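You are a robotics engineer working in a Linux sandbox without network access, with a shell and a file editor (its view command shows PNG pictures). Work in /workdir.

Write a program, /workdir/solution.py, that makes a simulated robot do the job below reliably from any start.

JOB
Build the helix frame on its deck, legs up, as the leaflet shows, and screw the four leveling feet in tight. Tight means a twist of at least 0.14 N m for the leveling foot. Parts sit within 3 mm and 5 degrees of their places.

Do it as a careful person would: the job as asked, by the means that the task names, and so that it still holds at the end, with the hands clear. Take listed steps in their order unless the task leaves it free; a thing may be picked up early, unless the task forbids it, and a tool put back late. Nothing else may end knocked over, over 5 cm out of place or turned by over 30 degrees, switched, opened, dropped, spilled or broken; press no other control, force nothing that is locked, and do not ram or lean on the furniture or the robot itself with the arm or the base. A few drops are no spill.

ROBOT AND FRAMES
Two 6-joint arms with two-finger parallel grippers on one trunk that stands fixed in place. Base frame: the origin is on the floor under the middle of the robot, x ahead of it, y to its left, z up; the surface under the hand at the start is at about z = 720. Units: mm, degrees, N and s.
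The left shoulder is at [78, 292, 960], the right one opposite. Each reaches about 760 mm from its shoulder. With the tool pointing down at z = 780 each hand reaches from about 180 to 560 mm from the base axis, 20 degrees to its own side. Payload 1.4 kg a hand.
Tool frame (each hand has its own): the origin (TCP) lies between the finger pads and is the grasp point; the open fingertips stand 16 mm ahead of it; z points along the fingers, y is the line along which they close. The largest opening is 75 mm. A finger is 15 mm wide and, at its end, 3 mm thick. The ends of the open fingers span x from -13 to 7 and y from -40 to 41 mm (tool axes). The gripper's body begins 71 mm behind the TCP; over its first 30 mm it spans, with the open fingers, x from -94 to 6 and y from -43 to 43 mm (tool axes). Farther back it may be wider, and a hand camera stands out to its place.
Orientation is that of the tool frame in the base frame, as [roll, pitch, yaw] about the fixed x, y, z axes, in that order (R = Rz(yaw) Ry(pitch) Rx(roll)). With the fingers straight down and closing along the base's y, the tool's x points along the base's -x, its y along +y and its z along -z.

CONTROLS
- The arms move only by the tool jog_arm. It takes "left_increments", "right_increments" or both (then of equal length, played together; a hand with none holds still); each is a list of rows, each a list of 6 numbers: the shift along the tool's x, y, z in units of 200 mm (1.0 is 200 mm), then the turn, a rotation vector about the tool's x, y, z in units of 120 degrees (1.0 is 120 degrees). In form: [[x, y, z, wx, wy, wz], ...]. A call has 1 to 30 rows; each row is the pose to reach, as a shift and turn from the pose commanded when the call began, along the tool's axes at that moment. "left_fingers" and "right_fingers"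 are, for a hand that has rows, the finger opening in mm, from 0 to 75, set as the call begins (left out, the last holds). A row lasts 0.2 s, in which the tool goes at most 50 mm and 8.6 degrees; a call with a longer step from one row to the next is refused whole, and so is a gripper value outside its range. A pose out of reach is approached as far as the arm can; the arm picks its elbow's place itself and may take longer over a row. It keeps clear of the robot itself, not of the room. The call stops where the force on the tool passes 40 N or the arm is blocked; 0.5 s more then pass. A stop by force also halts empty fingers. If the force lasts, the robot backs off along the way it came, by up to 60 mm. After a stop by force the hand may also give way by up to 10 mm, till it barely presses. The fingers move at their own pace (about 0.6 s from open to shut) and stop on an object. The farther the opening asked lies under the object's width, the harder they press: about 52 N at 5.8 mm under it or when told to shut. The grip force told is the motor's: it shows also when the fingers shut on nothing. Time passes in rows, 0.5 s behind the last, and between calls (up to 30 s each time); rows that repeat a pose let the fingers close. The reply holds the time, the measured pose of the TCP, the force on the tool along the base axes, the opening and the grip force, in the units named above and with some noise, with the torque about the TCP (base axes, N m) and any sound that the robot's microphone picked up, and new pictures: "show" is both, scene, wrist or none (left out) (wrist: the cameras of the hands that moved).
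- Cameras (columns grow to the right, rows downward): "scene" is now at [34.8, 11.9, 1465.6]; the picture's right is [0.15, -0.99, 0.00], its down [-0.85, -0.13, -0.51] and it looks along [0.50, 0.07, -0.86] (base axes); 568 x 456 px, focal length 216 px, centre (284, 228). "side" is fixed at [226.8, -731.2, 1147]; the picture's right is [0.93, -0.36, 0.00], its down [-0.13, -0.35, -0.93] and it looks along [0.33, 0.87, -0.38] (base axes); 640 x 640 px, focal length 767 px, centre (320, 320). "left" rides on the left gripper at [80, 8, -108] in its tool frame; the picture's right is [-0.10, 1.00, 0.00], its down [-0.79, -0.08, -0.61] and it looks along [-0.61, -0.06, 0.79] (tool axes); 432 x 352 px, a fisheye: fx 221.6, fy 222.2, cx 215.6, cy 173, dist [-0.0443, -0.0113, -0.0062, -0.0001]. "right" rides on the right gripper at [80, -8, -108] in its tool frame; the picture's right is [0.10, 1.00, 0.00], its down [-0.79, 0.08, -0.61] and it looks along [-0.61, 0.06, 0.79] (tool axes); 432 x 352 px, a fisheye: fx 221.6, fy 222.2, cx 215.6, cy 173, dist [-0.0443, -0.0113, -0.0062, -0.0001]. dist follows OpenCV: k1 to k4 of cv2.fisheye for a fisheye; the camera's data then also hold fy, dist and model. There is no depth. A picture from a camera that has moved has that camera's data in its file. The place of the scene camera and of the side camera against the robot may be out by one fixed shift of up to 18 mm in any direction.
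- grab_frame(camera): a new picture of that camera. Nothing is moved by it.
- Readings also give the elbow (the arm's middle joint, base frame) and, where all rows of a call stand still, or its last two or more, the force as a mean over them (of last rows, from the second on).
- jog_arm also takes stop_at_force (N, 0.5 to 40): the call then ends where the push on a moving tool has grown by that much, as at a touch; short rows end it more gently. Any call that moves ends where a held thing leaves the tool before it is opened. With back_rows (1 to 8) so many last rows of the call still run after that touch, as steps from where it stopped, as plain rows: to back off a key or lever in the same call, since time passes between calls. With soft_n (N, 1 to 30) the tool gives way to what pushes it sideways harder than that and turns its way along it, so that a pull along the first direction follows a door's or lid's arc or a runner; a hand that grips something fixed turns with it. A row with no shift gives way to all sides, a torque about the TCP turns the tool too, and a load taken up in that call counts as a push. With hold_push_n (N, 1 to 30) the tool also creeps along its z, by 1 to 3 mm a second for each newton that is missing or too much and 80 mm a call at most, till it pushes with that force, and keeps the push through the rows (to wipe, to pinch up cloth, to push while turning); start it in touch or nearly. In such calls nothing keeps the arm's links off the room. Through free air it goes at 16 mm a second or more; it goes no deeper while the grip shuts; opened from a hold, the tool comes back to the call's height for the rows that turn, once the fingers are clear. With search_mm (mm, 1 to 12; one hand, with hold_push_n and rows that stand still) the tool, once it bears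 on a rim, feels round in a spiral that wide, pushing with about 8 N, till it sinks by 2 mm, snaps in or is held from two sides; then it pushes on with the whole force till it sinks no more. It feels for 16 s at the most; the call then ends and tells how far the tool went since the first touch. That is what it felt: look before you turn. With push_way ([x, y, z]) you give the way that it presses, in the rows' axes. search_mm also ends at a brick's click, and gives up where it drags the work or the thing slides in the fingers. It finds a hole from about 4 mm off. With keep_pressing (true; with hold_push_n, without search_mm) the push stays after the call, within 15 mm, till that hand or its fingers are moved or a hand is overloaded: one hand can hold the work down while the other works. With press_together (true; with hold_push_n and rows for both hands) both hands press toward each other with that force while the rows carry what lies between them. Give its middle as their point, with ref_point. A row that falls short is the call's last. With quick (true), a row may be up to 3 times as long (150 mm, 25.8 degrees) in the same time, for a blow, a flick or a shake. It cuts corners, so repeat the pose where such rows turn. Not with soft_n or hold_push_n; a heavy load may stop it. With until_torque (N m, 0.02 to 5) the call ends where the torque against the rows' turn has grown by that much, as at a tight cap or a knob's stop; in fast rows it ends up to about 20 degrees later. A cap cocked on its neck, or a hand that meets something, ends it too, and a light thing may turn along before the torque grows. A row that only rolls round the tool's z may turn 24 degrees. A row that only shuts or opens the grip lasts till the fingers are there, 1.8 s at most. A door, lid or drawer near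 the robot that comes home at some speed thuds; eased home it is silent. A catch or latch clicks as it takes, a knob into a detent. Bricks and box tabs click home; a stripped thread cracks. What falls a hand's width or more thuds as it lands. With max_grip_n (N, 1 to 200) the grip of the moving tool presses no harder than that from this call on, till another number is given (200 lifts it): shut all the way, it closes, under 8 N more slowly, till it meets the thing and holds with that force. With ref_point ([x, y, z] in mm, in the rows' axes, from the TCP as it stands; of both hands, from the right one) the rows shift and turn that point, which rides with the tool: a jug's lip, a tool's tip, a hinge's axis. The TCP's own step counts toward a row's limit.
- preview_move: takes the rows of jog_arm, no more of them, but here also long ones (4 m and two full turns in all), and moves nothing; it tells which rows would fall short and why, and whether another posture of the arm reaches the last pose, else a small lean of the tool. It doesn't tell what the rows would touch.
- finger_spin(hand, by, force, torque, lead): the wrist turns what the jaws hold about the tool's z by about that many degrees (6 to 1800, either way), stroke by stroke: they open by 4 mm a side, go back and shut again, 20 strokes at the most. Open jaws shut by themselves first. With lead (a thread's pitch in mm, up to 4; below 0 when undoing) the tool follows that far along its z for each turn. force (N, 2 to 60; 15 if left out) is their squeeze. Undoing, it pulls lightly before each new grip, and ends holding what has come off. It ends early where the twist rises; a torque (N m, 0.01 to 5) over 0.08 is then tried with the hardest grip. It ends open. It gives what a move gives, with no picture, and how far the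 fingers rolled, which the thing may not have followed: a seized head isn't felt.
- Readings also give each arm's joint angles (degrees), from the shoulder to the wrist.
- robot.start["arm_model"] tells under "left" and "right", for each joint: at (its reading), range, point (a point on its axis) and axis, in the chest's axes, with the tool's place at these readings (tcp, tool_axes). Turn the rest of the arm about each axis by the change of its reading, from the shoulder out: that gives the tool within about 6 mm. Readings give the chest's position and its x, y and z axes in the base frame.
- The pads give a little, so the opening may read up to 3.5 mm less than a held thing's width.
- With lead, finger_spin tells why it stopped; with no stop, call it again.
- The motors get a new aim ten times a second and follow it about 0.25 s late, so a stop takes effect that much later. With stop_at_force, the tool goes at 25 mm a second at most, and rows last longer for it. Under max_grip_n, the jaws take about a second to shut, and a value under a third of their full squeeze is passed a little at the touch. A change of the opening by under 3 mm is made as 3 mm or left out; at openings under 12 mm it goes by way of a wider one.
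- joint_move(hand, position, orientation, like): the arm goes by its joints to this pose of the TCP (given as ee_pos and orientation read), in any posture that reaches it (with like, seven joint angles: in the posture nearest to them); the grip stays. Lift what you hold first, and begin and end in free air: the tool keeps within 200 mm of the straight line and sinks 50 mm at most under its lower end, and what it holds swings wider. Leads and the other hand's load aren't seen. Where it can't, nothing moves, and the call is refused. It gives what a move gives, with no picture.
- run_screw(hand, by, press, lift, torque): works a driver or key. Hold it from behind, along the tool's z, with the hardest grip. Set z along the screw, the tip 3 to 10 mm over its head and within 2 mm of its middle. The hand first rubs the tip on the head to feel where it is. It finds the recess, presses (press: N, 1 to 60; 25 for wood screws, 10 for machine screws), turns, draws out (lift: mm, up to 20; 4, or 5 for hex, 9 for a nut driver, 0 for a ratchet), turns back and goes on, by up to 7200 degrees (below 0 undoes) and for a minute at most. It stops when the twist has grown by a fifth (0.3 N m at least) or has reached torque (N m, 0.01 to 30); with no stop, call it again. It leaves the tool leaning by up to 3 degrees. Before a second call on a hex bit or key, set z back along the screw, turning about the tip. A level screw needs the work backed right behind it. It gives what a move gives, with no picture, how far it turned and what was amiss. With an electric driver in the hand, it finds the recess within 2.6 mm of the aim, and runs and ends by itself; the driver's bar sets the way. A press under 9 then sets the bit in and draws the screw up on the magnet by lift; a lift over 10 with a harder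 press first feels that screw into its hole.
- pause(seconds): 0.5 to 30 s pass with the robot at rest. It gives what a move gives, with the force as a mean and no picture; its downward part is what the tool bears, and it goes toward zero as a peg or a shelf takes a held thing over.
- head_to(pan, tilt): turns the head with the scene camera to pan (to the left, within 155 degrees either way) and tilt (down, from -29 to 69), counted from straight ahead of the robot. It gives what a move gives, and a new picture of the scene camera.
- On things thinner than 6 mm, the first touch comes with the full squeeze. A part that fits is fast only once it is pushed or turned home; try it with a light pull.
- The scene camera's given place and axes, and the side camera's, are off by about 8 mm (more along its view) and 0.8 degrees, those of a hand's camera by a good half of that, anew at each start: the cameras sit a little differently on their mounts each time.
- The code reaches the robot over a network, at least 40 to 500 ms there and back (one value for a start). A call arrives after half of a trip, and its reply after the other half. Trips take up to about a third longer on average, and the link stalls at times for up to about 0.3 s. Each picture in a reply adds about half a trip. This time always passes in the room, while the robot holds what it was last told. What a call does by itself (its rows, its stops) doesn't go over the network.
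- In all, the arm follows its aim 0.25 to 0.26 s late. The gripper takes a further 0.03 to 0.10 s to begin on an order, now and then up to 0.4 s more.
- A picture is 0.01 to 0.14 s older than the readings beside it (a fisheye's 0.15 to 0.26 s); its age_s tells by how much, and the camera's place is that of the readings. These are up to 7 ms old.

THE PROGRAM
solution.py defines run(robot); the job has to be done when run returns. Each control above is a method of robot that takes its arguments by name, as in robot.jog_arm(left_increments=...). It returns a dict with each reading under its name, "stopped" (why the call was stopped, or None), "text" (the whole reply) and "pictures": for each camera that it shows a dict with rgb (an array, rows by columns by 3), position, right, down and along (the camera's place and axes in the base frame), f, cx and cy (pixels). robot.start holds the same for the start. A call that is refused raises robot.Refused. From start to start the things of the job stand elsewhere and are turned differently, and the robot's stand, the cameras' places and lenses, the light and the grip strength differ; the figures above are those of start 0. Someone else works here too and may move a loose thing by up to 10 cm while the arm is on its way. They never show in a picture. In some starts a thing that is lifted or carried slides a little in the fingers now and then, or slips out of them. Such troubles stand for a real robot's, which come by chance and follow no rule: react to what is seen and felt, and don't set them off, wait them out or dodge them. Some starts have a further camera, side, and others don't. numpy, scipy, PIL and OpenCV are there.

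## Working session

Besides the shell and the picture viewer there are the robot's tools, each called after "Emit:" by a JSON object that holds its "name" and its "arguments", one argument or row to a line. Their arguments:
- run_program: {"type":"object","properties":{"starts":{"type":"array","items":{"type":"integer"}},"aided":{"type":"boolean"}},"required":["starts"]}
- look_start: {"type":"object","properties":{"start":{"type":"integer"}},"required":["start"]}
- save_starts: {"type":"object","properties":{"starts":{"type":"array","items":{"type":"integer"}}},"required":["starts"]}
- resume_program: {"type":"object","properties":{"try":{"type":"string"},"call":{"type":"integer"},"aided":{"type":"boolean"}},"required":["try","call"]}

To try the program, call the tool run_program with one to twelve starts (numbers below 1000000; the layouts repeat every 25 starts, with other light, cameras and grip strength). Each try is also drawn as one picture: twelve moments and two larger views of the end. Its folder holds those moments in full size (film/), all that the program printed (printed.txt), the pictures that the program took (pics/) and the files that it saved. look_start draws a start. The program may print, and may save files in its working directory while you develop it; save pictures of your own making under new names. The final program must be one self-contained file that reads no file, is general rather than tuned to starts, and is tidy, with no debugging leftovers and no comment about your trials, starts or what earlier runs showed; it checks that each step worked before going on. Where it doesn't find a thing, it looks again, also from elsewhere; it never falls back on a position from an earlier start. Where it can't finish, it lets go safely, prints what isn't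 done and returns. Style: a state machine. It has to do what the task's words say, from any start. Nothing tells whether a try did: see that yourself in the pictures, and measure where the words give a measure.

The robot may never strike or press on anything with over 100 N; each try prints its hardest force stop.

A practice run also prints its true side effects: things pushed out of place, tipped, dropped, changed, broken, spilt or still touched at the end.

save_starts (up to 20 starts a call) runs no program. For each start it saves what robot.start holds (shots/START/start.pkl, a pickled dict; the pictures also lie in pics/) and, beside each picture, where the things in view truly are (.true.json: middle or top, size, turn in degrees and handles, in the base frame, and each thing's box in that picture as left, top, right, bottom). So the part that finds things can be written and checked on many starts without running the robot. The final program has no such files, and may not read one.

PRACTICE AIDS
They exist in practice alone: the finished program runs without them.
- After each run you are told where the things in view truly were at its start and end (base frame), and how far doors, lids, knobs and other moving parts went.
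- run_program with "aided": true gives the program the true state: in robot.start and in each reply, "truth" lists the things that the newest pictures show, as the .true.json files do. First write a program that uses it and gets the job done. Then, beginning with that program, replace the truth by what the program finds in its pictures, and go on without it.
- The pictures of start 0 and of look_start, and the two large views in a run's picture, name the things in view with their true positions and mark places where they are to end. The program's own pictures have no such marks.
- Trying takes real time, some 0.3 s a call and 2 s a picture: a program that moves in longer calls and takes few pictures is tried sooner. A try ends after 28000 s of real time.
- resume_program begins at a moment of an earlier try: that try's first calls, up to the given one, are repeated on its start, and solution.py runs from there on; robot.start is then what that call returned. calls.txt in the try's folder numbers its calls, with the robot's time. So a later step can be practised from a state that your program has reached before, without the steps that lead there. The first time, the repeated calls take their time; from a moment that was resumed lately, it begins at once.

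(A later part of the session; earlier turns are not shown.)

```bash
cd /workdir/dev; cat src/65_plan.py
```

```text
# ---------------------------------------------------------------- how each kind of part is held and where it goes

class Kind:
    """Grasps are tool poses in the part's frame. Its places, seats and then stands for a while, are poses in the deck's."""

    def __init__(self, shape, grasps, seats, turns, lift, stands=()):
        grasps = [g for g in grasps if not within(carry(g[0], BODY_POINTS), shape.boxes, 10).any()]
        self.shape, self.seats, self.places, self.lift = shape, seats, [*seats, *stands], lift
        self.grasps, self.costs, self.widths, self.openings = (np.array(column) for column in zip(*grasps))
        self.turns = np.array([turn(z=angle) for angle in np.arange(turns) * 360 / turns])


def joist_grasps(length):
    """Grasps from the top, and for a fallen joist from the bottom and across its height."""
    spots = np.arange(20 - length / 2, length / 2 - 10, 10)
    cuts = [*CROSS_ROWS] if length > 300 else []
    tops = [(down((x, 0, -10), yaw, tilt), 0.05 * max(abs(x) - 25, 0) + 0.08 * abs(tilt), JOIST_WIDTH, 28)
            for x in spots for yaw in (0, 180) for tilt in range(-30, 41, 10) if all(abs(x - cut) > 14 for cut in cuts)]
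    fallen = [(shift(z=-20) @ turn(x=roll) @ down((x, 0, height), yaw, tilt), 3 + 0.04 * abs(x) + 0.1 * abs(tilt), width, width + 18)
              for roll, height, width in ((180, 10, JOIST_WIDTH), (90, 14.5, 40), (-90, 14.5, 40))
              for x in (-118, -90, -25, 25, 90, 118) for yaw in (0, 180) for tilt in range(-30, 31, 15)]
    return tops + fallen


def leg_grasps():
    """Grasps from the top, and for a fallen leg from the side."""
    tops = [(down((0, 0, -22), yaw, tilt) @ shift(2, 0, -5), 0.04 * abs(tilt) + 0.002 * tilt ** 2, LEG_WIDTH, 46)
            for yaw in range(0, 360, 90) for tilt in range(-45, 61, 15)]
    fallen = [(turn(z=yaw) @ shift(z=z) @ turn(y=90) @ down((0, 0, height), flip, tilt), cost + 0.08 * abs(tilt), LEG_WIDTH, opening)
              for yaw in range(0, 360, 90) for z in (-15, -38, -62, -85) for flip in (0, 180) for tilt in range(-45, 46, 15)
              for height, opening, cost in ((10, 46, 3), (16, 36, 7))]
    return tops + fallen


def head_grasp(yaw, tilt, depth=5.0):
    """A grasp of a foot's head, with the fingertips this far beyond its middle."""
    return down((0, 0, 0), yaw, tilt) @ shift(1.5, 0, depth - 16)


def stud_grasp(tilt):
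    """A grasp of a foot's stud, with the fingertips just short of the head."""
    pose = down((0, 0, 0), 0, 180 + tilt) @ shift(1, 0, -11)
    return shift(z=-HEAD / 2 - 3.5 - carry(pose, [(7, 0, 16), (-8, 0, 16)])[:, 2].max()) @ pose


def foot_grasps():
    """The same grasps of head and stud from each like turn. Those of no set width are rough: they serve only to move it."""
    heads = [(head_grasp(0, tilt), 0.07 * abs(tilt) + 0.12 * max(tilt - 35, 0) + cramped, 2 * HEAD_RADIUS, opening)
             for tilt in range(-90, 91, 15) for opening, cramped in ((46, 0), (39, 4))]
    studs = [(stud_grasp(tilt), 0.02 * abs(tilt), 2 * STUD_RADIUS, 24) for tilt in range(-20, 101, 10)]
    rough = [(shift(z=-STUD / 2) @ turn(x=side) @ head_grasp(0, 0), 4, 0, 42) for side in (90, -90)]
    rough += [(head_grasp(0, tilt, depth), 5 - depth, 0, 42) for tilt in range(-180, 180, 30) for depth in (0, -4)]
    return [(turn(z=yaw) @ pose, *rest) for yaw in range(0, 360, 15) for pose, *rest in heads + studs + rough]


KINDS = {
    "long joist": Kind(LONG_JOIST, joist_grasps(320), [shift(0, y, FRAME_TOP) for y in LONG_ROWS], 2, 68,
                       [shift(0, y, FRAME_TOP + 7) for y in (-45, 45)]),
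    "cross joist": Kind(CROSS_JOIST, joist_grasps(260), [planar(x, 0, FRAME_TOP, 90) for x in CROSS_ROWS], 2, 68,
                        [planar(x, y, FRAME_TOP + 40, 90) for x in (-67, 67) for y in (-16, 16)]),
    "leg": Kind(LEG, leg_grasps(), [shift(x, y, DECK_TOP + LEG_HEIGHT) for x, y in POCKETS], 4, 60,
                [shift(x, y, DECK_TOP + LEG_HEIGHT) for x in (-50, 50) for y in (-45, 45)]),
    "foot": Kind(FOOT, foot_grasps(), [shift(x, y, DECK_TOP + LEG_HEIGHT + THREAD + HEAD / 2) for x, y in POCKETS], 24, 42),
}

# ---------------------------------------------------------------- planning

NEEDED, PLENTY = 6.0, 16.0  # room of a posture that will just do, and that leaves nothing to wish for
NEVER = -1000.0
STAND_OFF = 55.0  # how far a hand keeps back before it takes a part from the other
PARTING = 11.0  # how far the giving hand then opens
APART = 40.0  # the gap that the arms keep between them
PARKS = {"left": down((270, 310, 980)), "right": down((270, -390, 980))}
SPOTS = np.dstack([GRID, np.full(GRID.shape[:2], TABLE)])[::5, ::5].reshape(-1, 3)


def hand_blocks(opening):
    """Boxes, in the tool's frame, that hold the gripper with its camera while it lets go of something this wide."""
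    blocks = [box((-94, 6), span(0, 96), (-105, -68)), box((-80, -8), span(0, 72), (-260, -105)),
              box((66, 110), span(0, 52), (-135, -95)), box((0, 70), span(0, 20), (-126, -106))]
    return np.array(blocks + [box(x, span(0, opening + PARTING + 2 * y.max()), z) for x, y, z in map(np.transpose, FINGER_LAYERS)])


def spread_out(spots, ranks, apart, count):
    """The best of these spots that keep apart from each other."""
    chosen = []
    for spot in spots[np.argsort(-ranks)]:
        if len(chosen) < count and all(norm(spot - rival) > apart for rival in chosen):
            chosen.append(spot)
    return chosen


def weaker(first, second):
    """The score of two steps, one after the other."""
    return np.minimum(first, second) + 0.01 * (first + second)


class Route:
    """One way to bring a part nearer to its seat: who takes it and how, whether it is passed on, and where it stops.

    It may stop in another seat or on a stand; with no stop it is laid down in an open spot, to be taken anew.
    """

    def __init__(self, score, part, seat, hand=None, grasp=None, stop=None, passed=False):
        self.score, self.part, self.seat, self.hand, self.grasp = score, part, seat, hand, grasp
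        self.stop, self.passed = stop, passed


class Planner:
    """Chooses hands, grasps and ways from what the world model holds."""

    def __init__(self, world):
        self.world, self.fences, self.edge = world, [], None
        self.whim = np.zeros(3)  # a liking for lines of sight, which changes with each setback

    def relief(self, without=()):
        world = self.world
        return Relief([block for item in world.items if item not in without and item.parent not in HANDS and not item.lost
                       for block in carry(world.pose(item), item.shape.blocks)] + self.fences)

    def table(self, margin):
        """The spots that are on the table, or no farther than margin off it. It goes on a little beside the racks."""
        sides = [y for item in self.world.parts("rack") for y in carry(self.world.pose(item), item.shape.skin)[:, 1]]
        return SPOTS[(SPOTS[:, 0] > self.edge - margin) & (SPOTS[:, 1] > min(sides) - margin - 70) & (SPOTS[:, 1] < max(sides) + margin + 70)]

    def ease(self, hand, tools, openings, relief, lift, needed=NEEDED):
        """A score for working at each of these tool poses, having come straight down by lift."""
        room = np.minimum(self.world.room(hand, tools), self.world.room(hand, shift(z=lift) @ tools) + 3)
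        openings, scores = np.broadcast_to(openings, room.shape), np.full(room.shape, NEVER)
        tips = hand_points(0)[:, 2] > -25
        for opening in np.unique(openings):
            tried = (room > needed) & (openings == opening)
            if tried.any():
                points = carry_all(tools[tried], hand_points(opening))
                free = (relief.above(points[:, tips], 2).min(1) > 2) & (relief.above(points[:, ~tips], 6).min(1) > 7)
                snug = sum(relief.above(points, margin).min(1) < 2 for margin in (6, 12))
                scores[tried] = np.where(free, np.minimum(room[tried], PLENTY) - 2 * snug, NEVER)
        return scores

    def takes(self, hand, kind, pose, relief):
        """For each grasp, the score of taking a part that has this pose."""
        return self.ease(hand, pose @ kind.grasps, kind.openings, relief, kind.lift) - kind.costs

    def _puts(self, hand, kind, place, relief, grasps, widths, needed):
        tools = (self.world.frame("deck") @ kind.places[place] @ kind.turns)[:, None] @ grasps
        scores = self.ease(hand, tools, widths + 16, relief, kind.lift, needed)
        return scores - 0.2 * np.clip(45 - self.world.spare(hand, tools), 0, 45)  # a stretched arm is less exact

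    def puts(self, hand, kind, place, relief):
        """For each grasp, the score of putting a part in one of its places."""
        scores, exact = np.full(len(kind.grasps), NEVER), kind.widths > 0
        scores[exact] = self._puts(hand, kind, place, relief, kind.grasps[exact], kind.widths[exact], NEEDED).max(0)
        return scores - kind.costs

    def puts_held(self, part, place, relief):
        """For each like turn, the score of putting a held part in one of its places."""
        return self._puts(part.parent, KINDS[part.kind], place, relief, inv(part.pose)[None], part.width, 2.0)[:, 0]

    def routes(self, parts, seats):
        """The best route for each of these like parts to each of these seats."""
        name, around = parts[0].kind, self.relief(parts)
        kind, world = KINDS[name], self.world
        stops = range(len(kind.seats), len(kind.places)) or world.free_seats(name)
        puts = functools.lru_cache(None)(lambda hand, place: self.puts(hand, kind, place, around))

        @functools.lru_cache(None)
        def onward(stop, seat):
            start = world.frame("deck") @ kind.places[stop]
            return max(weaker(self.takes(hand, kind, start, around), puts(hand, seat)).max() for hand in HANDS)

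        @functools.lru_cache(None)
        def takes(part, hand):
            if part.parent in HANDS:
                return np.array([PLENTY if part.parent == hand else NEVER])
            return self.takes(hand, kind, world.pose(part), self.relief([part])) - part.shunned

        @functools.lru_cache(None)
        def first_step(part, hand, place, passed):
            held = part.parent == hand
            if takes(part, hand).max() < NEVER / 2:
                return NEVER, None
            if passed:
                holds = (inv(part.pose)[None], [part.width]) if held else (kind.grasps, kind.widths)
                return next(self.pairs(kind, *holds, takes(part, hand), puts(other(hand), place)), (NEVER, None))[:2]
            if held:
                return self.puts_held(part, place, around).max() + 5, None
            scores = weaker(takes(part, hand), puts(hand, place))
            return scores.max(), scores.argmax()

        found = {}
        for part, seat in itertools.product(parts, seats):
            hand = max(HANDS, key=lambda side: takes(part, side).max())
            scores = takes(part, hand)
            best = Route(scores.max() - (30 if name == "foot" else 60), part, seat, hand, scores.argmax())
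            for passed, stop, hand in itertools.product((False, True), [seat, *stops], HANDS):
                toll = 12 * passed + 10 * (stop != seat) + 12 * part.failures[passed]
                if best.score < PLENTY - toll and (stop == seat or best.score < onward(stop, seat) - toll):
                    score, grasp = first_step(part, hand, stop, passed)
                    score = (score if stop == seat else weaker(score, onward(stop, seat))) - toll
                    if score > best.score:
                        best = Route(score, part, seat, hand, grasp, stop, passed)
            found[part, seat] = best
        return found

    def next_route(self, parts, seats):
        """Shares the seats out among the parts, and gives the hardest route; those that bode ill wait till last."""
        found = self.routes(parts, seats)
        count = min(len(parts), len(seats))
        shares = [[found[pair] for pair in zip(some, order)]
                  for some in itertools.combinations(parts, count) for order in itertools.permutations(seats, count)]
        best = max(shares, key=lambda routes: sum(max(route.score, -100) for route in routes))
        return min((route for route in best if route.score > NEVER / 2), default=None,
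                   key=lambda route: (route.stop is None or np.max(route.part.shunned) > 9, route.score))

    @staticmethod
    def pairs(kind, grasps, widths, gives, gets):
        """Yields, best first, the score of giving and receiving grasps that leave each other alone, and these two."""
        givers = np.flatnonzero((gives > NEVER / 2) & (np.array(widths) > 0))
        getters, balls = np.flatnonzero(gets > NEVER / 2), HAND_BALLS[[1, 2, 4, 5, 6, 7]]
        if not len(givers) or not len(getters):
            return
        middles = [carry_all(poses, balls[:, :3]).reshape(-1, 3) for poses in (grasps[givers], kind.grasps[getters])]
        gaps = distance.cdist(*middles).reshape(len(givers), len(balls), len(getters), -1) - balls[:, 3, None, None] - balls[:, 3]
        scores = np.where(gaps.min((1, 3)) > 15, weaker(gives[givers, None], gets[getters]), NEVER)
        sight = np.linspace(CAMERA - 30 * EZ, (0, 0, 10), 10)[:-2]
        for at in np.argsort(-scores, axis=None)[:600]:
            i, j = np.unravel_index(at, scores.shape)
            giver, getter = givers[i], getters[j]
            own = np.vstack([hand_points(kind.openings[getter]), hand_points(kind.widths[getter]), sight])
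            points, blocks = carry(inv(grasps[giver]) @ kind.grasps[getter], own), hand_blocks(widths[giver])
            if scores[i, j] > NEVER / 2 and not within(points[own[:, 2] > -5], blocks, 2).any() \
                    and not within(points[own[:, 2] <= -5], blocks, 12).any():
                yield scores[i, j], giver, getter

    def meeting(self, part, stop):
        """A pose of the giving tool in the air, and a grasp by which the other hand can take the part there for its stop."""
        world, kind, relief, giver = self.world, KINDS[part.kind], self.relief(), part.parent
        taker, rng = other(giver), np.random.default_rng(part.failures[True])
        pairs = list(self.pairs(kind, inv(part.pose)[None], [part.width], np.array([PLENTY]), self.puts(taker, kind, stop, relief)))
        if not pairs:
            return None, None
        merits, _, grasps = (np.array(column) for column in zip(*pairs))
        picks, tools = rng.integers(len(pairs), size=12000), np.tile(np.eye(4), (12000, 1, 1))
        tools[:, :3, :3] = Rotation.from_quat(rng.normal(size=(12000, 4))).as_matrix()
        tools[:, :3, 3] = rng.uniform((280, -100, 900), (480, 100, 1040), (12000, 3))
        for scale in (1.0, 0.6, 0.3, 0.0):
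            takers = tools @ part.pose @ kind.grasps[grasps[picks]]
            room = np.min([world.room(hand, poses @ shift(z=-back))
                           for hand, poses in ((giver, tools), (taker, takers)) for back in (0, STAND_OFF)], 0)
            likings = 0.6 * merits[picks] - 2 * (tools + takers)[:, 2, 2] - 0.01 * tools[:, 2, 3]
            few = np.argsort(-np.minimum(room, PLENTY) - likings)[:400]
            gaps, limbs = world.gaps(giver, tools[few], takers[few]), len(LIMB_BALLS)
            apart = np.minimum(gaps[:, :limbs].min((1, 2)), gaps[..., :limbs].min((1, 2)))
            points = [carry_all(poses[few] @ shift(z=-back), hand_points(50)) for poses in (tools, takers) for back in (0, STAND_OFF)]
            points.append(carry_all(tools[few] @ part.pose, part.shape.skin))
            clear = relief.above(np.hstack(points), 16).min(1)
            room = np.min([room[few], NEEDED + (apart - APART - 5) / 3, NEEDED + (clear - 30) / 2], 0)
            order = np.argsort(-np.minimum(room, PLENTY) - likings[few] - 20 * (room > NEEDED))[:60]
            picks, tools = np.repeat(picks[few[order]], 40), np.repeat(tools[few[order]], 40, axis=0)
            noise = rng.normal(size=(2, len(tools), 3)) * scale * (np.arange(len(tools)) % 40 > 0)[:, None]
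            tools[:, :3, :3] = Rotation.from_rotvec(0.2 * noise[0]).as_matrix() @ tools[:, :3, :3]
            tools[:, :3, 3] += 25 * noise[1]
        return (tools[0], grasps[picks[0]]) if room[order[0]] > NEEDED else (None, None)

    def clearing(self, part):
        """A pose in an open spot at which the held part can be laid down, as low and as upright as may be."""
        hand, relief, opening = part.parent, self.relief(), part.width + 16
        spots = self.table(-70)
        rank = np.minimum(self.world.room(hand, np.array([down(spot + 30 * EZ) for spot in spots])), 20)
        rank += 6 * sum(relief.above(spots, margin) > -height for margin, height in ((30, 10), (50, 25), (70, 25)))
        tools = np.array([down(spot + 300 * EZ, yaw, tilt) for spot in spread_out(spots, rank, 50, 8)
                          for yaw in range(0, 360, 30) for tilt in range(-30, 46, 15)])
        tools[:, 2, 3] -= np.minimum(relief.above(carry_all(tools @ part.pose, part.shape.skin)).min(1) - 1,
                                     relief.above(carry_all(tools, hand_points(opening)), 2).min(1) - 3)
        poses = tools @ part.pose
        scores = self.ease(hand, tools, opening, relief, KINDS[part.kind].lift) + 10 * poses[:, 2, 2] - 0.3 * poses[:, 2, 3]
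        return poses[scores.argmax()]

    def stroke(self, foot):
        """The hand, tilt and yaws, in clockwise order, of the best stroke for turning a foot."""
        centre, relief = shift(*self.world.pose(foot)[:3, 3]), self.relief([foot])
        yaws, best = np.arange(360, -360, -5.0), (NEVER, None, 0, [])
        for hand, tilt in itertools.product(HANDS, (0, 12, 24, 36, 48)):
            tools = centre @ np.array([head_grasp(yaw, tilt, 2.0) for yaw in yaws[:72]])
            labels, count = ndimage.label(np.tile(self.ease(hand, tools, 48, relief, 30), 2) > NEEDED + 1)
            if count:
                run = yaws[labels == np.bincount(labels)[1:].argmax() + 1]
                best = max(best, (min(len(run) * 5, 200) - 2.0 * tilt, hand, tilt, run), key=lambda entry: entry[0])
        return best[1:]

    def haven(self, hand, rivals):
        """A pose near its park at which a hand leaves room for the other one at each of the poses rivals."""
        world, side = self.world, np.sign(PARKS[hand][1, 3])
        moves = np.array(list(itertools.product((0, -60, 60), (0, 70, 140), (0, 70, 140), (0, 20, 40), (0, 40, 80))))
        tools = np.array([down(PARKS[hand][:3, 3] + (x, side * y, z), side * yaw, tilt) for x, y, z, tilt, yaw in moves])
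        usable = (world.room(hand, tools) > NEEDED) & (self.relief().above(carry_all(tools, hand_points(75)), 16).min(1) > 25)
        gaps = np.min([world.gaps(hand, tools, rival).min((1, 2)) for rival in rivals], 0)
        return tools[np.where(usable, np.minimum(gaps, APART + 20) - 0.03 * abs(moves).sum(1), NEVER).argmax()]

    def outlooks(self, hand, point, far, favour, rivals):
        """Tool poses from which the hand's camera sees a point past the other arm, and their scores. favour rates lines of sight."""
        world, relief = self.world, self.relief()
        ahead = math.degrees(math.atan2(*(point - world.chains[hand].base)[1::-1]))
        options = np.array(list(itertools.product((0, 40, 90), range(-150, 151, 15), range(-30, 81, 10))))
        tools = np.array([down(point, ahead + yaw, tilt) @ shift(*(far + back) * np.array([0.24, 0, -0.97]) - CAMERA)
                          for back, yaw, tilt in options])
        room = world.room(hand, tools)
        usable = (room > 2) & (relief.above(carry_all(tools, hand_points(75)), 16).min(1) > 25)
        for rival in rivals:
            usable[usable] = world.gaps(hand, tools[usable], rival).min((1, 2)) > APART
        eyes, (middles, radii) = carry_all(tools, CAMERA[None])[:, 0], world.balls(other(hand), rivals[-1])
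        bulky = radii > 30
        hidden = (np.linalg.norm(np.linspace(point, eyes, 12)[..., None, :] - middles[bulky], axis=-1) < radii[bulky]).any((0, 2))
        sights = lengthen(eyes - point)
        scores = np.minimum(room, 12) - abs(options) @ (0.05, 0.025, 0.05) + favour(sights) + sights @ self.whim
        return tools, np.where(usable, scores - 15 * (hidden | ~relief.shows(eyes, point)), NEVER)

    def side_views(self, part, tool):
        """The free hand's outlooks on a part that the other is about to lower from this pose: along the fingers' closing line."""
        lift, small = KINDS[part.kind].lift, part.kind == "foot"

        def favour(sights):
            return 16 * abs(sights @ tool[:3, 1]) - 12 * small * (sights[:, 0] - 0.3).clip(0)  # a foot hardly shows against the robot

        return self.outlooks(other(part.parent), carry(tool @ part.pose, part.shape.skin.mean(0)) - lift / 2 * EZ,
                             190 if small else 260, favour, [tool, shift(z=-lift) @ tool, shift(z=-lift / 2) @ tool])

    def like_turn(self, part, stop):
        """The like turn in which a held part is best put at its stop, with the free hand looking on."""
        kind, scores = KINDS[part.kind], self.puts_held(part, stop, self.relief())
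        tools = shift(z=kind.lift) @ self.world.frame("deck") @ kind.places[stop] @ kind.turns @ inv(part.pose)
        good = np.flatnonzero(scores > scores.max() - 7)
        return kind.turns[max(good, key=lambda at: scores[at] + 0.25 * self.side_views(part, tools[at])[1].max(initial=-10))]

    def vantage(self, hand, tools, scores):
        """The best of these outlooks to which the hand finds a way, or None."""
        eyes = carry_all(tools, CAMERA[None])[:, 0]
        for tried in range(6):
            best = scores.argmax()
            if scores[best] > NEVER and self.way(hand, tools[best], 75)[1] < 6:
                return tools[best]
            scores = np.where(np.linalg.norm(eyes - eyes[best], axis=1) > 50 + 20 * tried, scores, NEVER)
        return None

    def way(self, hand, goal, opening):
        """Joint angles that lead to a tool pose over the things on the table and past the other arm, and the room that they lack."""
        world, relief, start, held = self.world, self.relief(), self.world.tool(hand), self.world.held(hand)
        points = np.vstack([hand_points(opening), *([carry(held.pose, held.shape.skin)] if held else [])])
        first, last, limits = world.angles[hand], world.readings(hand, goal), world.chains[hand].limits

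        def raised(pose, level):
            inward = unit(np.r_[world.chains[hand].base[:2] - pose[:2, 3], 0])
            tries = np.array([shift(*(inward * step + EZ * (level - pose[2, 3]))) @ pose for step in range(0, 160, 20)])
            return tries[np.minimum(world.room(hand, tries), NEEDED).argmax()]

        def rate(vias):
            stops = [first, *np.clip(vias, limits[:, 0] + 6, limits[:, 1] - 6), last] if len(vias) else [first, last]
            path = np.vstack([np.linspace(a, b, 2 + int(abs(b - a).max() / 3.5)) for a, b in zip(stops, stops[1:])])
            tools = world.tools(hand, path)
            clear = np.min([relief.above(carry_all(tools, points), 16).min(1), 22 + 3 * (world.room(hand, tools) - 2),
                            world.gaps(hand, tools, world.tool(other(hand))).min((1, 2)) - 8], 0)
            eased = 3.0 * np.arange(len(path))
            lack = np.maximum(np.minimum(np.minimum(clear[0] + eased, clear[-1] + eased[::-1]), 22) - clear, 0)
            return (np.minimum(lack, 60) ** 2 + 0.1 * lack).sum() + len(path), stops[1:], lack.max()

        best, top, rng = rate([]), max(start[2, 3], goal[2, 3]), np.random.default_rng(0)
        detours = [[raised(pose, top + rise) for pose in (start, goal)] for rise in (0, 35, 80, 130, 190)]
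        detours += [[goal @ shift(z=-90)], [start @ shift(z=-90)], [start @ shift(z=-90), goal @ shift(z=-90)]]
        for vias in detours + [None] * 250:
            if best[2] < (2 if vias else 4):
                break
            if vias:
                vias = [world.readings(hand, pose) for pose in vias]
            else:
                vias = best[1][:-1] if len(best[1]) > 2 else np.linspace([first, *best[1]][-2], last, 3)[:2]
                vias = vias + rng.normal(size=(2, 6)) * rng.choice([3, 8, 20]) * (rng.random((2, 1)) < 0.7)
            best = min(best, rate(vias), key=lambda entry: entry[0])
        return best[1:]

    def pull(self):
        """The shift, first aside and then back, that brings the deck nearer yet leaves it well on the table."""
        world = self.world
        deck = world.frame("deck")
        rim = carry(deck, DECK.skin[DECK.skin[:, 2] == 0])
        others = cKDTree(np.vstack([carry(world.pose(item), item.shape.skin)[:, :2] for item in world.items
                                    if item.parent != "deck" and not item.lost]))
        nearest = max(self.edge + 105, 245 + abs(deck[0, :2] * (135, 105)).max())
        best = (0.0, np.zeros(3))
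        for length, side in itertools.product(np.arange(deck[0, 3] - nearest, 15, -10), range(-40, 41, 4)):
            gaps = [others.query((rim + (-back, side, 0))[:, :2])[0].min() for back in np.linspace(0, length, 12)]
            if min(gaps) > 2.5:
                best = max(best, (length + 3 * min(min(gaps), 14) - 0.6 * abs(side), np.array([-length, side, 0.0])),
                           key=lambda entry: entry[0])
        return best[1]
```

```bash
cd /workdir/dev; sed -n 268,292p src/90_job.py; cat src/63_feet.py; cat sub.py; cat mk.sh; cat spy.py
```

```text
        wanted, views = np.full(len(spots), 3), []
        while len(views) < radius / 40 and wanted.sum() > 0.15 * len(spots):
            at = (nearness @ wanted ** 2).argmax()
            views += self.look_at(spots[at] + 12 * EZ, 270, views).views
            view, eye = views[-1], views[-1].pose[:3, 3]
            seen = view.clear(view.pixels(spots), view.open) & relief.shows(eye, spots) & (np.linalg.norm(spots - eye, axis=1) < 380)
            wanted = np.maximum(wanted - (seen | (nearness[at] > 0.7)), 0)
        return views

    def examine(self, part, pose, earlier=()):
        """Takes three close looks, and tells whether the part lies near this pose."""
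        views, middle, relief = [], carry(pose, part.shape.middle), self.planner.relief([part])
        for _ in range(3):
            views += self.look_at(middle, 170 if part.kind == "foot" else 240, views).views
        if part.kind == "foot":
            pose, score = fit_lying_foot(views, relief, middle, (10, 5, 2.5)) if part.astray else fit_known_foot(views, pose, 3.0, 8.0)
        elif part.astray:
            pose, score = find_wood(self.world, part, [*views, *earlier], relief, middle, 40, [pose])[0]
        else:
            pose, score, _ = fit_wood(self.world, part, views, pose, ASTRAY)
        there = score > (POSSIBLE if part.kind == "foot" and part.seat is not None else LIKELY)
        if there:
            self.move(part, pose)
        return there

# ---------------------------------------------------------------- finding the feet

PAD_RADIUS = 11.2  # the raised disc on a foot's head
RIM_RADIUS, RIM_HIGH, RIM_LOW = 14.5, 5.0, -5.3  # the head's knurled wall
STABLE_TILTS = np.array([0, 48, 94, 180])  # on its stud, on stud and rim, on its rim, on its head
POSSIBLE, LIKELY, SURE = 0.55, 0.75, 0.9  # scores of a part that is sought
RIM = np.arange(28) * 2 * math.pi / 28


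def lengthen(vectors):
    return vectors / (np.linalg.norm(vectors, axis=-1, keepdims=True) + 1e-9)


def spokes(axes, sight):
    """Unit vectors all round each axis, the first one square to the line of sight."""
    side = lengthen(np.cross(axes, sight + 1e-3))
    return np.cos(RIM)[:, None] * side[:, None] + np.sin(RIM)[:, None] * np.cross(axes, side)[:, None]


def darkness(rgb):
    """High on dark grey, low on wood even in shadow; shadows add a constant."""
    red, blue = np.log(rgb[..., 0] + 6), np.log(rgb[..., 2] + 6)
    return -(red + 0.7 * (red - blue))


class Patch:
    """What a view shows round one point, as by a plain camera that looks straight at it."""

    CELL, HALF = 0.7, 70

    def __init__(self, view, point):
        self.point, self.range = point, norm(point - view.pose[:3, 3])
        self.axes = aligned(view.pose, unit(point - view.pose[:3, 3]))[:3, :3]
        steps = np.arange(-self.HALF, self.HALF + 1) * self.CELL
        pixels = view.pixels(point + steps[None, :, None] * self.axes[:, 0] + steps[:, None, None] * self.axes[:, 1])
        rgb, clear = view.sample(pixels), view.clear(pixels, view.depth > self.range)
        self.dark = np.where(clear, darkness(rgb), np.nan)
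        self.shine = np.where(clear, np.log(rgb[..., 2] + 6), np.nan)
        self.seen = clear[self.HALF - 22:self.HALF + 23, self.HALF - 22:self.HALF + 23].mean()
        self.step = max(1.0, 1.1 * self.range / view.focal[0])

    def at(self, image, points):
        xy = points[..., :2] * (self.range / self.CELL / (self.range + points[..., 2:])) + self.HALF + 0.5
        cell = np.clip(xy, 0, 2 * self.HALF).astype(np.int32)
        return image[cell[..., 1], cell[..., 0]]

    def contrast(self, image, points, outward, most):
        outward = lengthen(outward * (1, 1, 0)) * self.step
        return np.nan_to_num(np.clip((self.at(image, points - outward) - self.at(image, points + outward)) / most, -0.4, 1))

    def score(self, centres, axes):
        """How well feet with these middles of the head and axes (stud to pad) match the picture."""
        centres, axes = (centres - self.point) @ self.axes, axes @ self.axes
        sight = lengthen(centres + (0, 0, self.range))
        facing = -(axes * sight).sum(1)
        round_ = spokes(axes, sight)
        toward = -(round_ * sight[:, None]).sum(2)
        end = np.where(toward * facing[:, None] > 0, -1, 1)
        rim = centres[:, None] + RIM_RADIUS * round_ + np.where(end > 0, RIM_HIGH, RIM_LOW)[..., None] * axes[:, None]
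        out = round_ * abs(facing)[:, None, None] + (end * abs(toward))[..., None] * axes[:, None] / (abs(facing) + 1e-3).clip(0.8)[:, None, None]
        flanks = round_[:, [0, 0, 14, 14]]
        sides = centres[:, None] + RIM_RADIUS * flanks + np.array([2, -4, 2, -4])[:, None] * axes[:, None]
        total = self.contrast(self.dark, rim, out, 0.4).mean(1)
        total += 0.2 * (1 - facing ** 2) * (self.contrast(self.dark, sides, flanks, 0.4).mean(1) - total)
        pad = centres[:, None] + PAD_RADIUS * round_ + HEAD / 2 * axes[:, None]
        total += 0.4 * self.contrast(self.shine, pad, round_, 0.35).mean(1) * np.clip(facing * 3, 0, 1)
        depths = np.array([3.0, 6.5, 10.0])
        stud = centres[:, None] - (HEAD / 2 + depths)[:, None] * axes[:, None]
        shown = (facing[:, None] < 0) | (depths * np.sqrt(1 - facing[:, None] ** 2) > 14 * facing[:, None])
        over = [self.at(self.shine, stud) - self.at(self.shine, stud + sign * 7 * round_[:, :1]) for sign in (1, -1)]
        gleam = np.nan_to_num(np.clip((np.maximum(np.minimum(*over), -0.6 * np.maximum(*over)) - 0.1) / 0.5, -0.3, 1))
        return total + 0.45 * (gleam * shown).mean(1)


def resting(relief):
    """Sets feet of given places and axes down on what lies under them, and favours stable tilts."""
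    rings = [(HEAD / 2, PAD_RADIUS), (RIM_HIGH, HEAD_RADIUS), (RIM_LOW - 1, HEAD_RADIUS), (-HEAD / 2 - STUD, STUD_RADIUS)]

    def rest(centres, axes):
        round_ = spokes(axes, EX)[:, ::2]
        gaps = np.array([relief.above(centres[:, None] + z * axes[:, None] + r * round_, -2).min(1) for z, r in rings])
        in_hole = (axes[:, 2] > 0.98) & (relief.above(centres * (1, 1, 0)) < -TABLE - 20)
        tilts = np.degrees(np.arccos(axes[:, 2].clip(-1, 1)))
        stable = np.exp(-((tilts[:, None] - STABLE_TILTS) / 6) ** 2).max(1)
        return centres - np.where(in_hole, gaps[2], gaps.min(0))[:, None] * EZ, 0.1 * stable
    return rest


def patches_of(views, centre):
    return [patch for patch in (Patch(view, centre) for view in views) if patch.seen > 0.3]


def fit_foot(patches, centre, axes, spread, swing, adjust):
    """The likeliest pose of a foot near centre with an axis near one of axes, and its score.

    spread is a matrix that turns unit noise into errors of place, swing the error of the axis.
    """
    if not patches:
        return None, 0.0
    rng = np.random.default_rng(0)
    centres, axes = np.tile(centre, (2400, 1)), np.resize(axes, (2400, 3))
    for scale, kept in ((1.0, 100), (0.4, 60), (0.25, 30), (0.15, 15), (0.08, 1)):
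        noise = rng.normal(size=(2, len(axes), 3)) * scale * (np.arange(len(axes)) % 12 > 0)[:, None]
        centres, axes = centres + noise[0] @ spread.T, lengthen(axes + noise[1] @ swing.T)
        centres, favour = adjust(centres, axes)
        scores = sum(patch.score(centres, axes) for patch in patches) / sum(patch.seen for patch in patches)
        best = np.argsort(-scores - favour)[:kept]
        centres, axes = np.repeat(centres[best], 12, 0), np.repeat(axes[best], 12, 0)
    return aligned(shift(*centres[0]), axes[0]), scores[best[0]]


def any_axes():
    """Axes that a foot at rest may have."""
    tilts = np.radians([*np.repeat(STABLE_TILTS, (2, 3, 3, 2)), 20, 70, 125, 155])
    return np.array([(math.sin(t) * math.cos(y), math.sin(t) * math.sin(y), math.cos(t)) for y in RIM for t in tilts])


def fit_lying_foot(views, relief, centre, spreads):
    """Fits a foot at rest, anew from the best place so far for each spread. Few views count for less than many."""
    views = [view for view in views if view.clear(view.pixels(centre), view.open) and relief.shows(view.pose[:3, 3], centre)]
    views = sorted(views, key=lambda view: norm(view.pose[:3, 3] - centre))[:4]
    best = shift(*centre), 0.0
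    for spread in spreads:
        middle = best[0][:3, 3]
        found = fit_foot(patches_of(views, middle), middle, any_axes(), np.diag([spread, spread, 0]), 0.13 * np.eye(3), resting(relief))
        best = max(best, found, key=lambda entry: entry[1])
    return best[0], best[1] * len(views) / (len(views) + 0.4)


def fit_known_foot(views, pose, spread, swing, pinched=np.zeros(3)):
    """Fits a foot close to a pose. It hardly shifts or leans along pinched, and its distance from a camera is hardly seen."""
    patches = patches_of(views, pose[:3, 3])
    free = np.eye(3) - 0.85 * np.outer(pinched, pinched)
    shown = sum((np.eye(3) - np.outer(patch.axes[:, 2], patch.axes[:, 2]) for patch in patches), 0.07 * np.eye(3))
    spread, swing = spread * free @ shown @ np.linalg.inv(shown + 0.25 * np.eye(3)) * 1.2, math.radians(swing) * free

    def near(centres, axes):
        offs = np.hstack([(centres - pose[:3, 3]) @ np.linalg.inv(spread).T, (axes - pose[:3, 2]) @ np.linalg.inv(swing)])
        return centres, -0.012 * (offs ** 2).sum(1)

    return fit_foot(patches, pose[:3, 3], pose[:3, 2], spread, swing, near)


def find_feet(views, relief, centre, radius, hints):
    """Poses and scores, best first, of what may be feet at the hints, and at the dark spots of about their size round a point."""
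    total, weight = np.zeros(GRID.shape[:2]), np.zeros(GRID.shape[:2])
    for view in views:
        pixels = view.pixels(np.dstack([GRID, np.full(GRID.shape[:2], TABLE + 16)]))
        dark, clear = darkness(view.sample(pixels)), view.clear(pixels, view.open)
        clear &= np.linalg.norm(GRID - view.pose[:2, 3], axis=-1) < 1.5 * (view.pose[2, 3] - TABLE)
        blob = cv2.morphologyEx(dark, cv2.MORPH_TOPHAT, cv2.getStructuringElement(cv2.MORPH_ELLIPSE, (13, 13)))
        total += cv2.GaussianBlur(np.minimum(blob, 0.8), (0, 0), 2.2) * clear
        weight += clear
    score = total / (weight + 0.5) * (np.linalg.norm(GRID - centre[:2], axis=-1) < radius)
    peaks = sorted(np.argwhere((score == ndimage.maximum_filter(score, 5)) & (score > 0.1)), key=lambda at: -score[tuple(at)])
    spots = [*hints, *(np.r_[GRID[i, j], TABLE + 16] for i, j in peaks[:int(radius / 8)])]
    return sorted((fit_lying_foot(views, relief, spot, [5]) for spot in spots), key=lambda entry: -entry[1])
def sub(f,a,b,n=1):
    f='/workdir/dev/'+f;s=open(f).read();assert s.count(a)>=1,(f,a);open(f,'w').write(s.replace(a,b,n))
def cut(f,a,b,new):
    f='/workdir/dev/'+f;s=open(f).read();i=s.index(a);j=s.index(b,i);open(f,'w').write(s[:i]+new+s[j:])
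cd /workdir/dev; MAIN=1 python3 build.py rec.py spy.py "$@"
# dev only: logging wrappers
import sys as _sys, traceback as _tb
_J=[None]
def _n(): return getattr(_J[0].robot,'n',0)
def _f(a): return '['+' '.join(f'{v:.1f}' for v in np.ravel(a))+']'
_NAMES={'long joist':'long joist','cross joist':'cross joist','leg':'frame leg','foot':'leveling foot'}
_MID={'long joist':-23.5,'cross joist':-20,'leg':-50,'foot':-6}
_TR={}
def _truth(part):
    """error of the estimate against the truth, relative to the deck"""
    tr=_TR.get('last');dk=_TR.get('deck')
    if not tr or not dk or part.kind not in _NAMES: return ''
    W=_J[0].world;D=planar(*dk['centre'][:2],720,dk['yaw']);E=W.frame('deck')
    if abs(wrap(yaw_of(D)-yaw_of(E)))>90: D=D@turn(z=180)
    P=D@inv(E)@W.pose(part);c=carry(P,(0,0,_MID[part.kind]))
    ts=[t for t in tr if t['name']==_NAMES[part.kind]]
    if not ts: return 'T none'
    t=min(ts,key=lambda t:norm(c-t['centre']))
    return f"T est-true {_f(c-t['centre'])} z{t['centre'][2]:.0f} tilt {t['tilt']}/{np.degrees(np.arccos(np.clip(P[2,2],-1,1))):.0f}"
class Recorder2(Recorder):
    def __getattr__(self,name):
        c=Recorder.__getattr__(self,name)
        def call(**k):
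            r=c(**k)
            if r.get('truth') and r.get('pictures'):
                _TR['last']=r['truth']
                for t in r['truth']:
                    if t['name']=='frame deck': _TR['deck']=t
            for p in (r.get('pictures') or {}).values(): p['call']=self.n
            if 'clock' in r: _TR['clock']=r['clock']
            extra=[l for l in r.get('text','').split('\n') if l and not l.startswith(('left','right','clock','chest','head','stops so far'))]
            if name!='grab_frame' and (extra or r.get('stopped')): log(self.n,'  !',name,r.get('stopped'),str(extra)[:300])
            return r
        return call
def _wrap_state(name):
    o=getattr(Job,name)
    def f(self):
        r=self.route;x=''
        if name in('take','carry_on') and r: x=f'{r.part.kind} {r.hand} seat {r.seat} stop {r.stop} passed {r.passed} score {r.score:.1f}'+(f' grasp {r.grasp} w{KINDS[r.part.kind].widths[r.grasp]} {_f(KINDS[r.part.kind].grasps[r.grasp][:3,2:].T)} axis {_f(self.world.pose(r.part)[:3,2])}' if name=='take' else '')
        log(_n(),f"== {name} t={_TR.get('clock',0):.0f} cpu={_tm.process_time():.0f} tries={self.tries}",x)
        try: return o(self)
        except Setback: raise
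        except Exception as e:
            log(_n(),'EXC',_tb.format_exc());_TR['exc']=_TR.get('exc',0)+1;raise
    f.__name__=name;setattr(Job,name,f)
for _s in 'survey turn_head take_stock search study draw_deck choose take carry_on lay_down hand_over bring seat let_go screw tighten recover give_up finish'.split(): _wrap_state(_s)
_oo=World.measure;_oa=World.accept
_OBS=None if globals().get('OFFLINE') else open('obs.stream','wb')
_ov=World.view
def _view(self,reply,camera):
    v=_ov(self,reply,camera);v.call=reply['pictures'][camera].get('call',0);return v
World.view=_view
def _measure(self,views,free=None,wide=False):
    if _OBS:
        _pk.dump(dict(n=_n(),mean=self.mean,cov=self.cov.astype(np.float32),angles=self.angles,openings=self.openings,wide=wide,items=[(i.kind,i.parent,i.pose,i.seat,i.lost) for i in self.items],astray=[i.astray for i in self.items],edge=_J[0].planner.edge,
            views=[(v.camera,v.call) for v in views],free={self.items.index(i):s for i,s in (free or {}).items()},scene=self.scene_camera),_OBS);_OBS.flush()
    f=_oo(self,views,free,wide);f.free=free;f.wide=wide;f.prev=_TR.get('prev');_TR['prev']=(_n(),[round(f.amount[i]) for i in free or {}]);return f
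def _accept(self,f):
    views,free=f.views,f.free
    h=views[0].camera;b=inv(self.frame('deck'))@self.frame(h+' camera');old={i:i.pose for i in free or {}}
    _oa(self,f)
    log(_n(),'look',h[0],'+'*(len(views)-1),'W'*f.wide,'ok' if f.sound else 'UNSOUND','%.2f/%d'%f.support(view=0),'inn',_f(gap(b,inv(self.frame('deck'))@self.frame(h+' camera'))),
        *[f'| {i.kind} {f.share[i]:.2f}/{f.amount[i]:.0f} d{_f(gap(np.eye(4),inv(old[i])@i.pose))} {_truth(i)}' for i in free or {}],*([f'vs {_TR["prev"][1]}' if not f.wide else f'vs {f.prev[1]}'] if free and _TR['prev'][0]==_n() and (f.prev or [0])[0]==_n() or free and not f.wide and _TR['prev'][1]!=[round(f.amount[i]) for i in free] else []))
    return f
World.measure=_measure;World.accept=_accept
_om=Job.move
def _move(self,foot,pose):
    b=self.world.pose(foot);_om(self,foot,pose);log(_n(),'  moved',foot.kind,_f(gap(b,self.world.pose(foot))),_truth(foot))
Job.move=_move
_of=fit_known_foot
def fit_known_foot(*a):
    p,s=_of(*a);log('    fit_known',len(a[0]),a[2:],'%.2f'%s,'' if p is None else _f(p[:3,2:].T));return p,s
_off=find_feet
def find_feet(*a):
    r=_off(*a);log('    find_feet',len(a[0]),_f(a[2]),a[3],*['%.2f%s'%(s,_f(p[:3,3])) for p,s in r[:7]]);return r
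_ofw=fit_wood
def fit_wood(*a):
    p,s,e=_ofw(*a);log('    fit_wood','%.2f %.0f'%(s,e),_f(gap(a[3],p)),_f(p[:3].T));return p,s,e
_oex=Job.examine
def _examine(self,part,pose,*a):
    r=_oex(self,part,pose,*a);log(_n(),'  examine',part.kind,r,_f(pose[:3,3]));return r
Job.examine=_examine
_omt=Planner.meeting
def _meeting(self,part,stop):
    T,g=_omt(self,part,stop);log(_n(),'  meeting',None if T is None else (_f(T[:3,2:].T),g,KINDS[part.kind].widths[g],_f((T@part.pose@KINDS[part.kind].grasps[g])[:3,2])));return T,g
Planner.meeting=_meeting
_omi=Job.misfit;_LM=[None]
def _misfit(self,part,seat):
    m=_omi(self,part,seat)
    if _LM[0]!=(_n(),_f(m)):
        _LM[0]=(_n(),_f(m));log(_n(),'  misfit',_f(m),'F',_f(self.arms[part.parent].reply[part.parent+'_contact_force']) if part.parent in HANDS else '')
    return m
Job.misfit=_misfit
_oc=Job.clasp
def _clasp(self,hand,grasp):
    part=self.part;e=gap(self.world.pose(part)@KINDS[part.kind].grasps[grasp],self.arms[hand].tool);ok=_oc(self,hand,grasp);log(_n(),'  clasp',ok,self.arms[hand].opening,'err',_f(e));return ok
Job.clasp=_clasp
_ot=Arm.torque;_LT=[None]
def _torque(self,point):
    t=_ot(self,point)
    if _LT[0]!=_n(): _LT[0]=_n();log(_n(),'  torque %.2f'%t,int(_J[0].part.turned),'lag6 %.1f'%(self.aim-self.angles)[5],'F',_f(self.reply[self.hand+'_contact_force']),self.opening)
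    return t
Arm.torque=_torque
_ost=Planner.stroke
def _stroke(self,foot):
    r=_ost(self,foot);log('  stroke',r[0],r[1],r[2][:1],r[2][-1:]);return r
Planner.stroke=_stroke
_op=Planner.pull
def _pull(self):
    r=_op(self);log('  pull',self.edge,_f(self.world.frame('deck')[:2,3]),'%.1f'%yaw_of(self.world.frame('deck')),_f(r));return r
Planner.pull=_pull
_print=print
def print(*a):
    log(_n(),'PRINT',*a);s=' '.join(map(str,a))
    if s.startswith(('not done','the frame')): _print(s[:90],_TR.get('said',0),_TR.get('exc',''))
    elif not s.endswith('in place'): _TR['said']=_TR.get('said',0)+1
_ol=locate
def locate(view,base,items):
    r=_ol(view,base,items);log('  locate',base,'%.2f'%r[1]);return r
_oi=Job.__init__
def _init(self,robot): _J[0]=self;_oi(self,robot)
Job.__init__=_init
def run(robot):
    try: Job(Recorder2(robot) if not globals().get('OFFLINE') else robot).run()
    except Exception as e:
        if globals().get('OFFLINE'): raise
        log(_tb.format_exc());_print('CRASH',repr(e)[:150])
```

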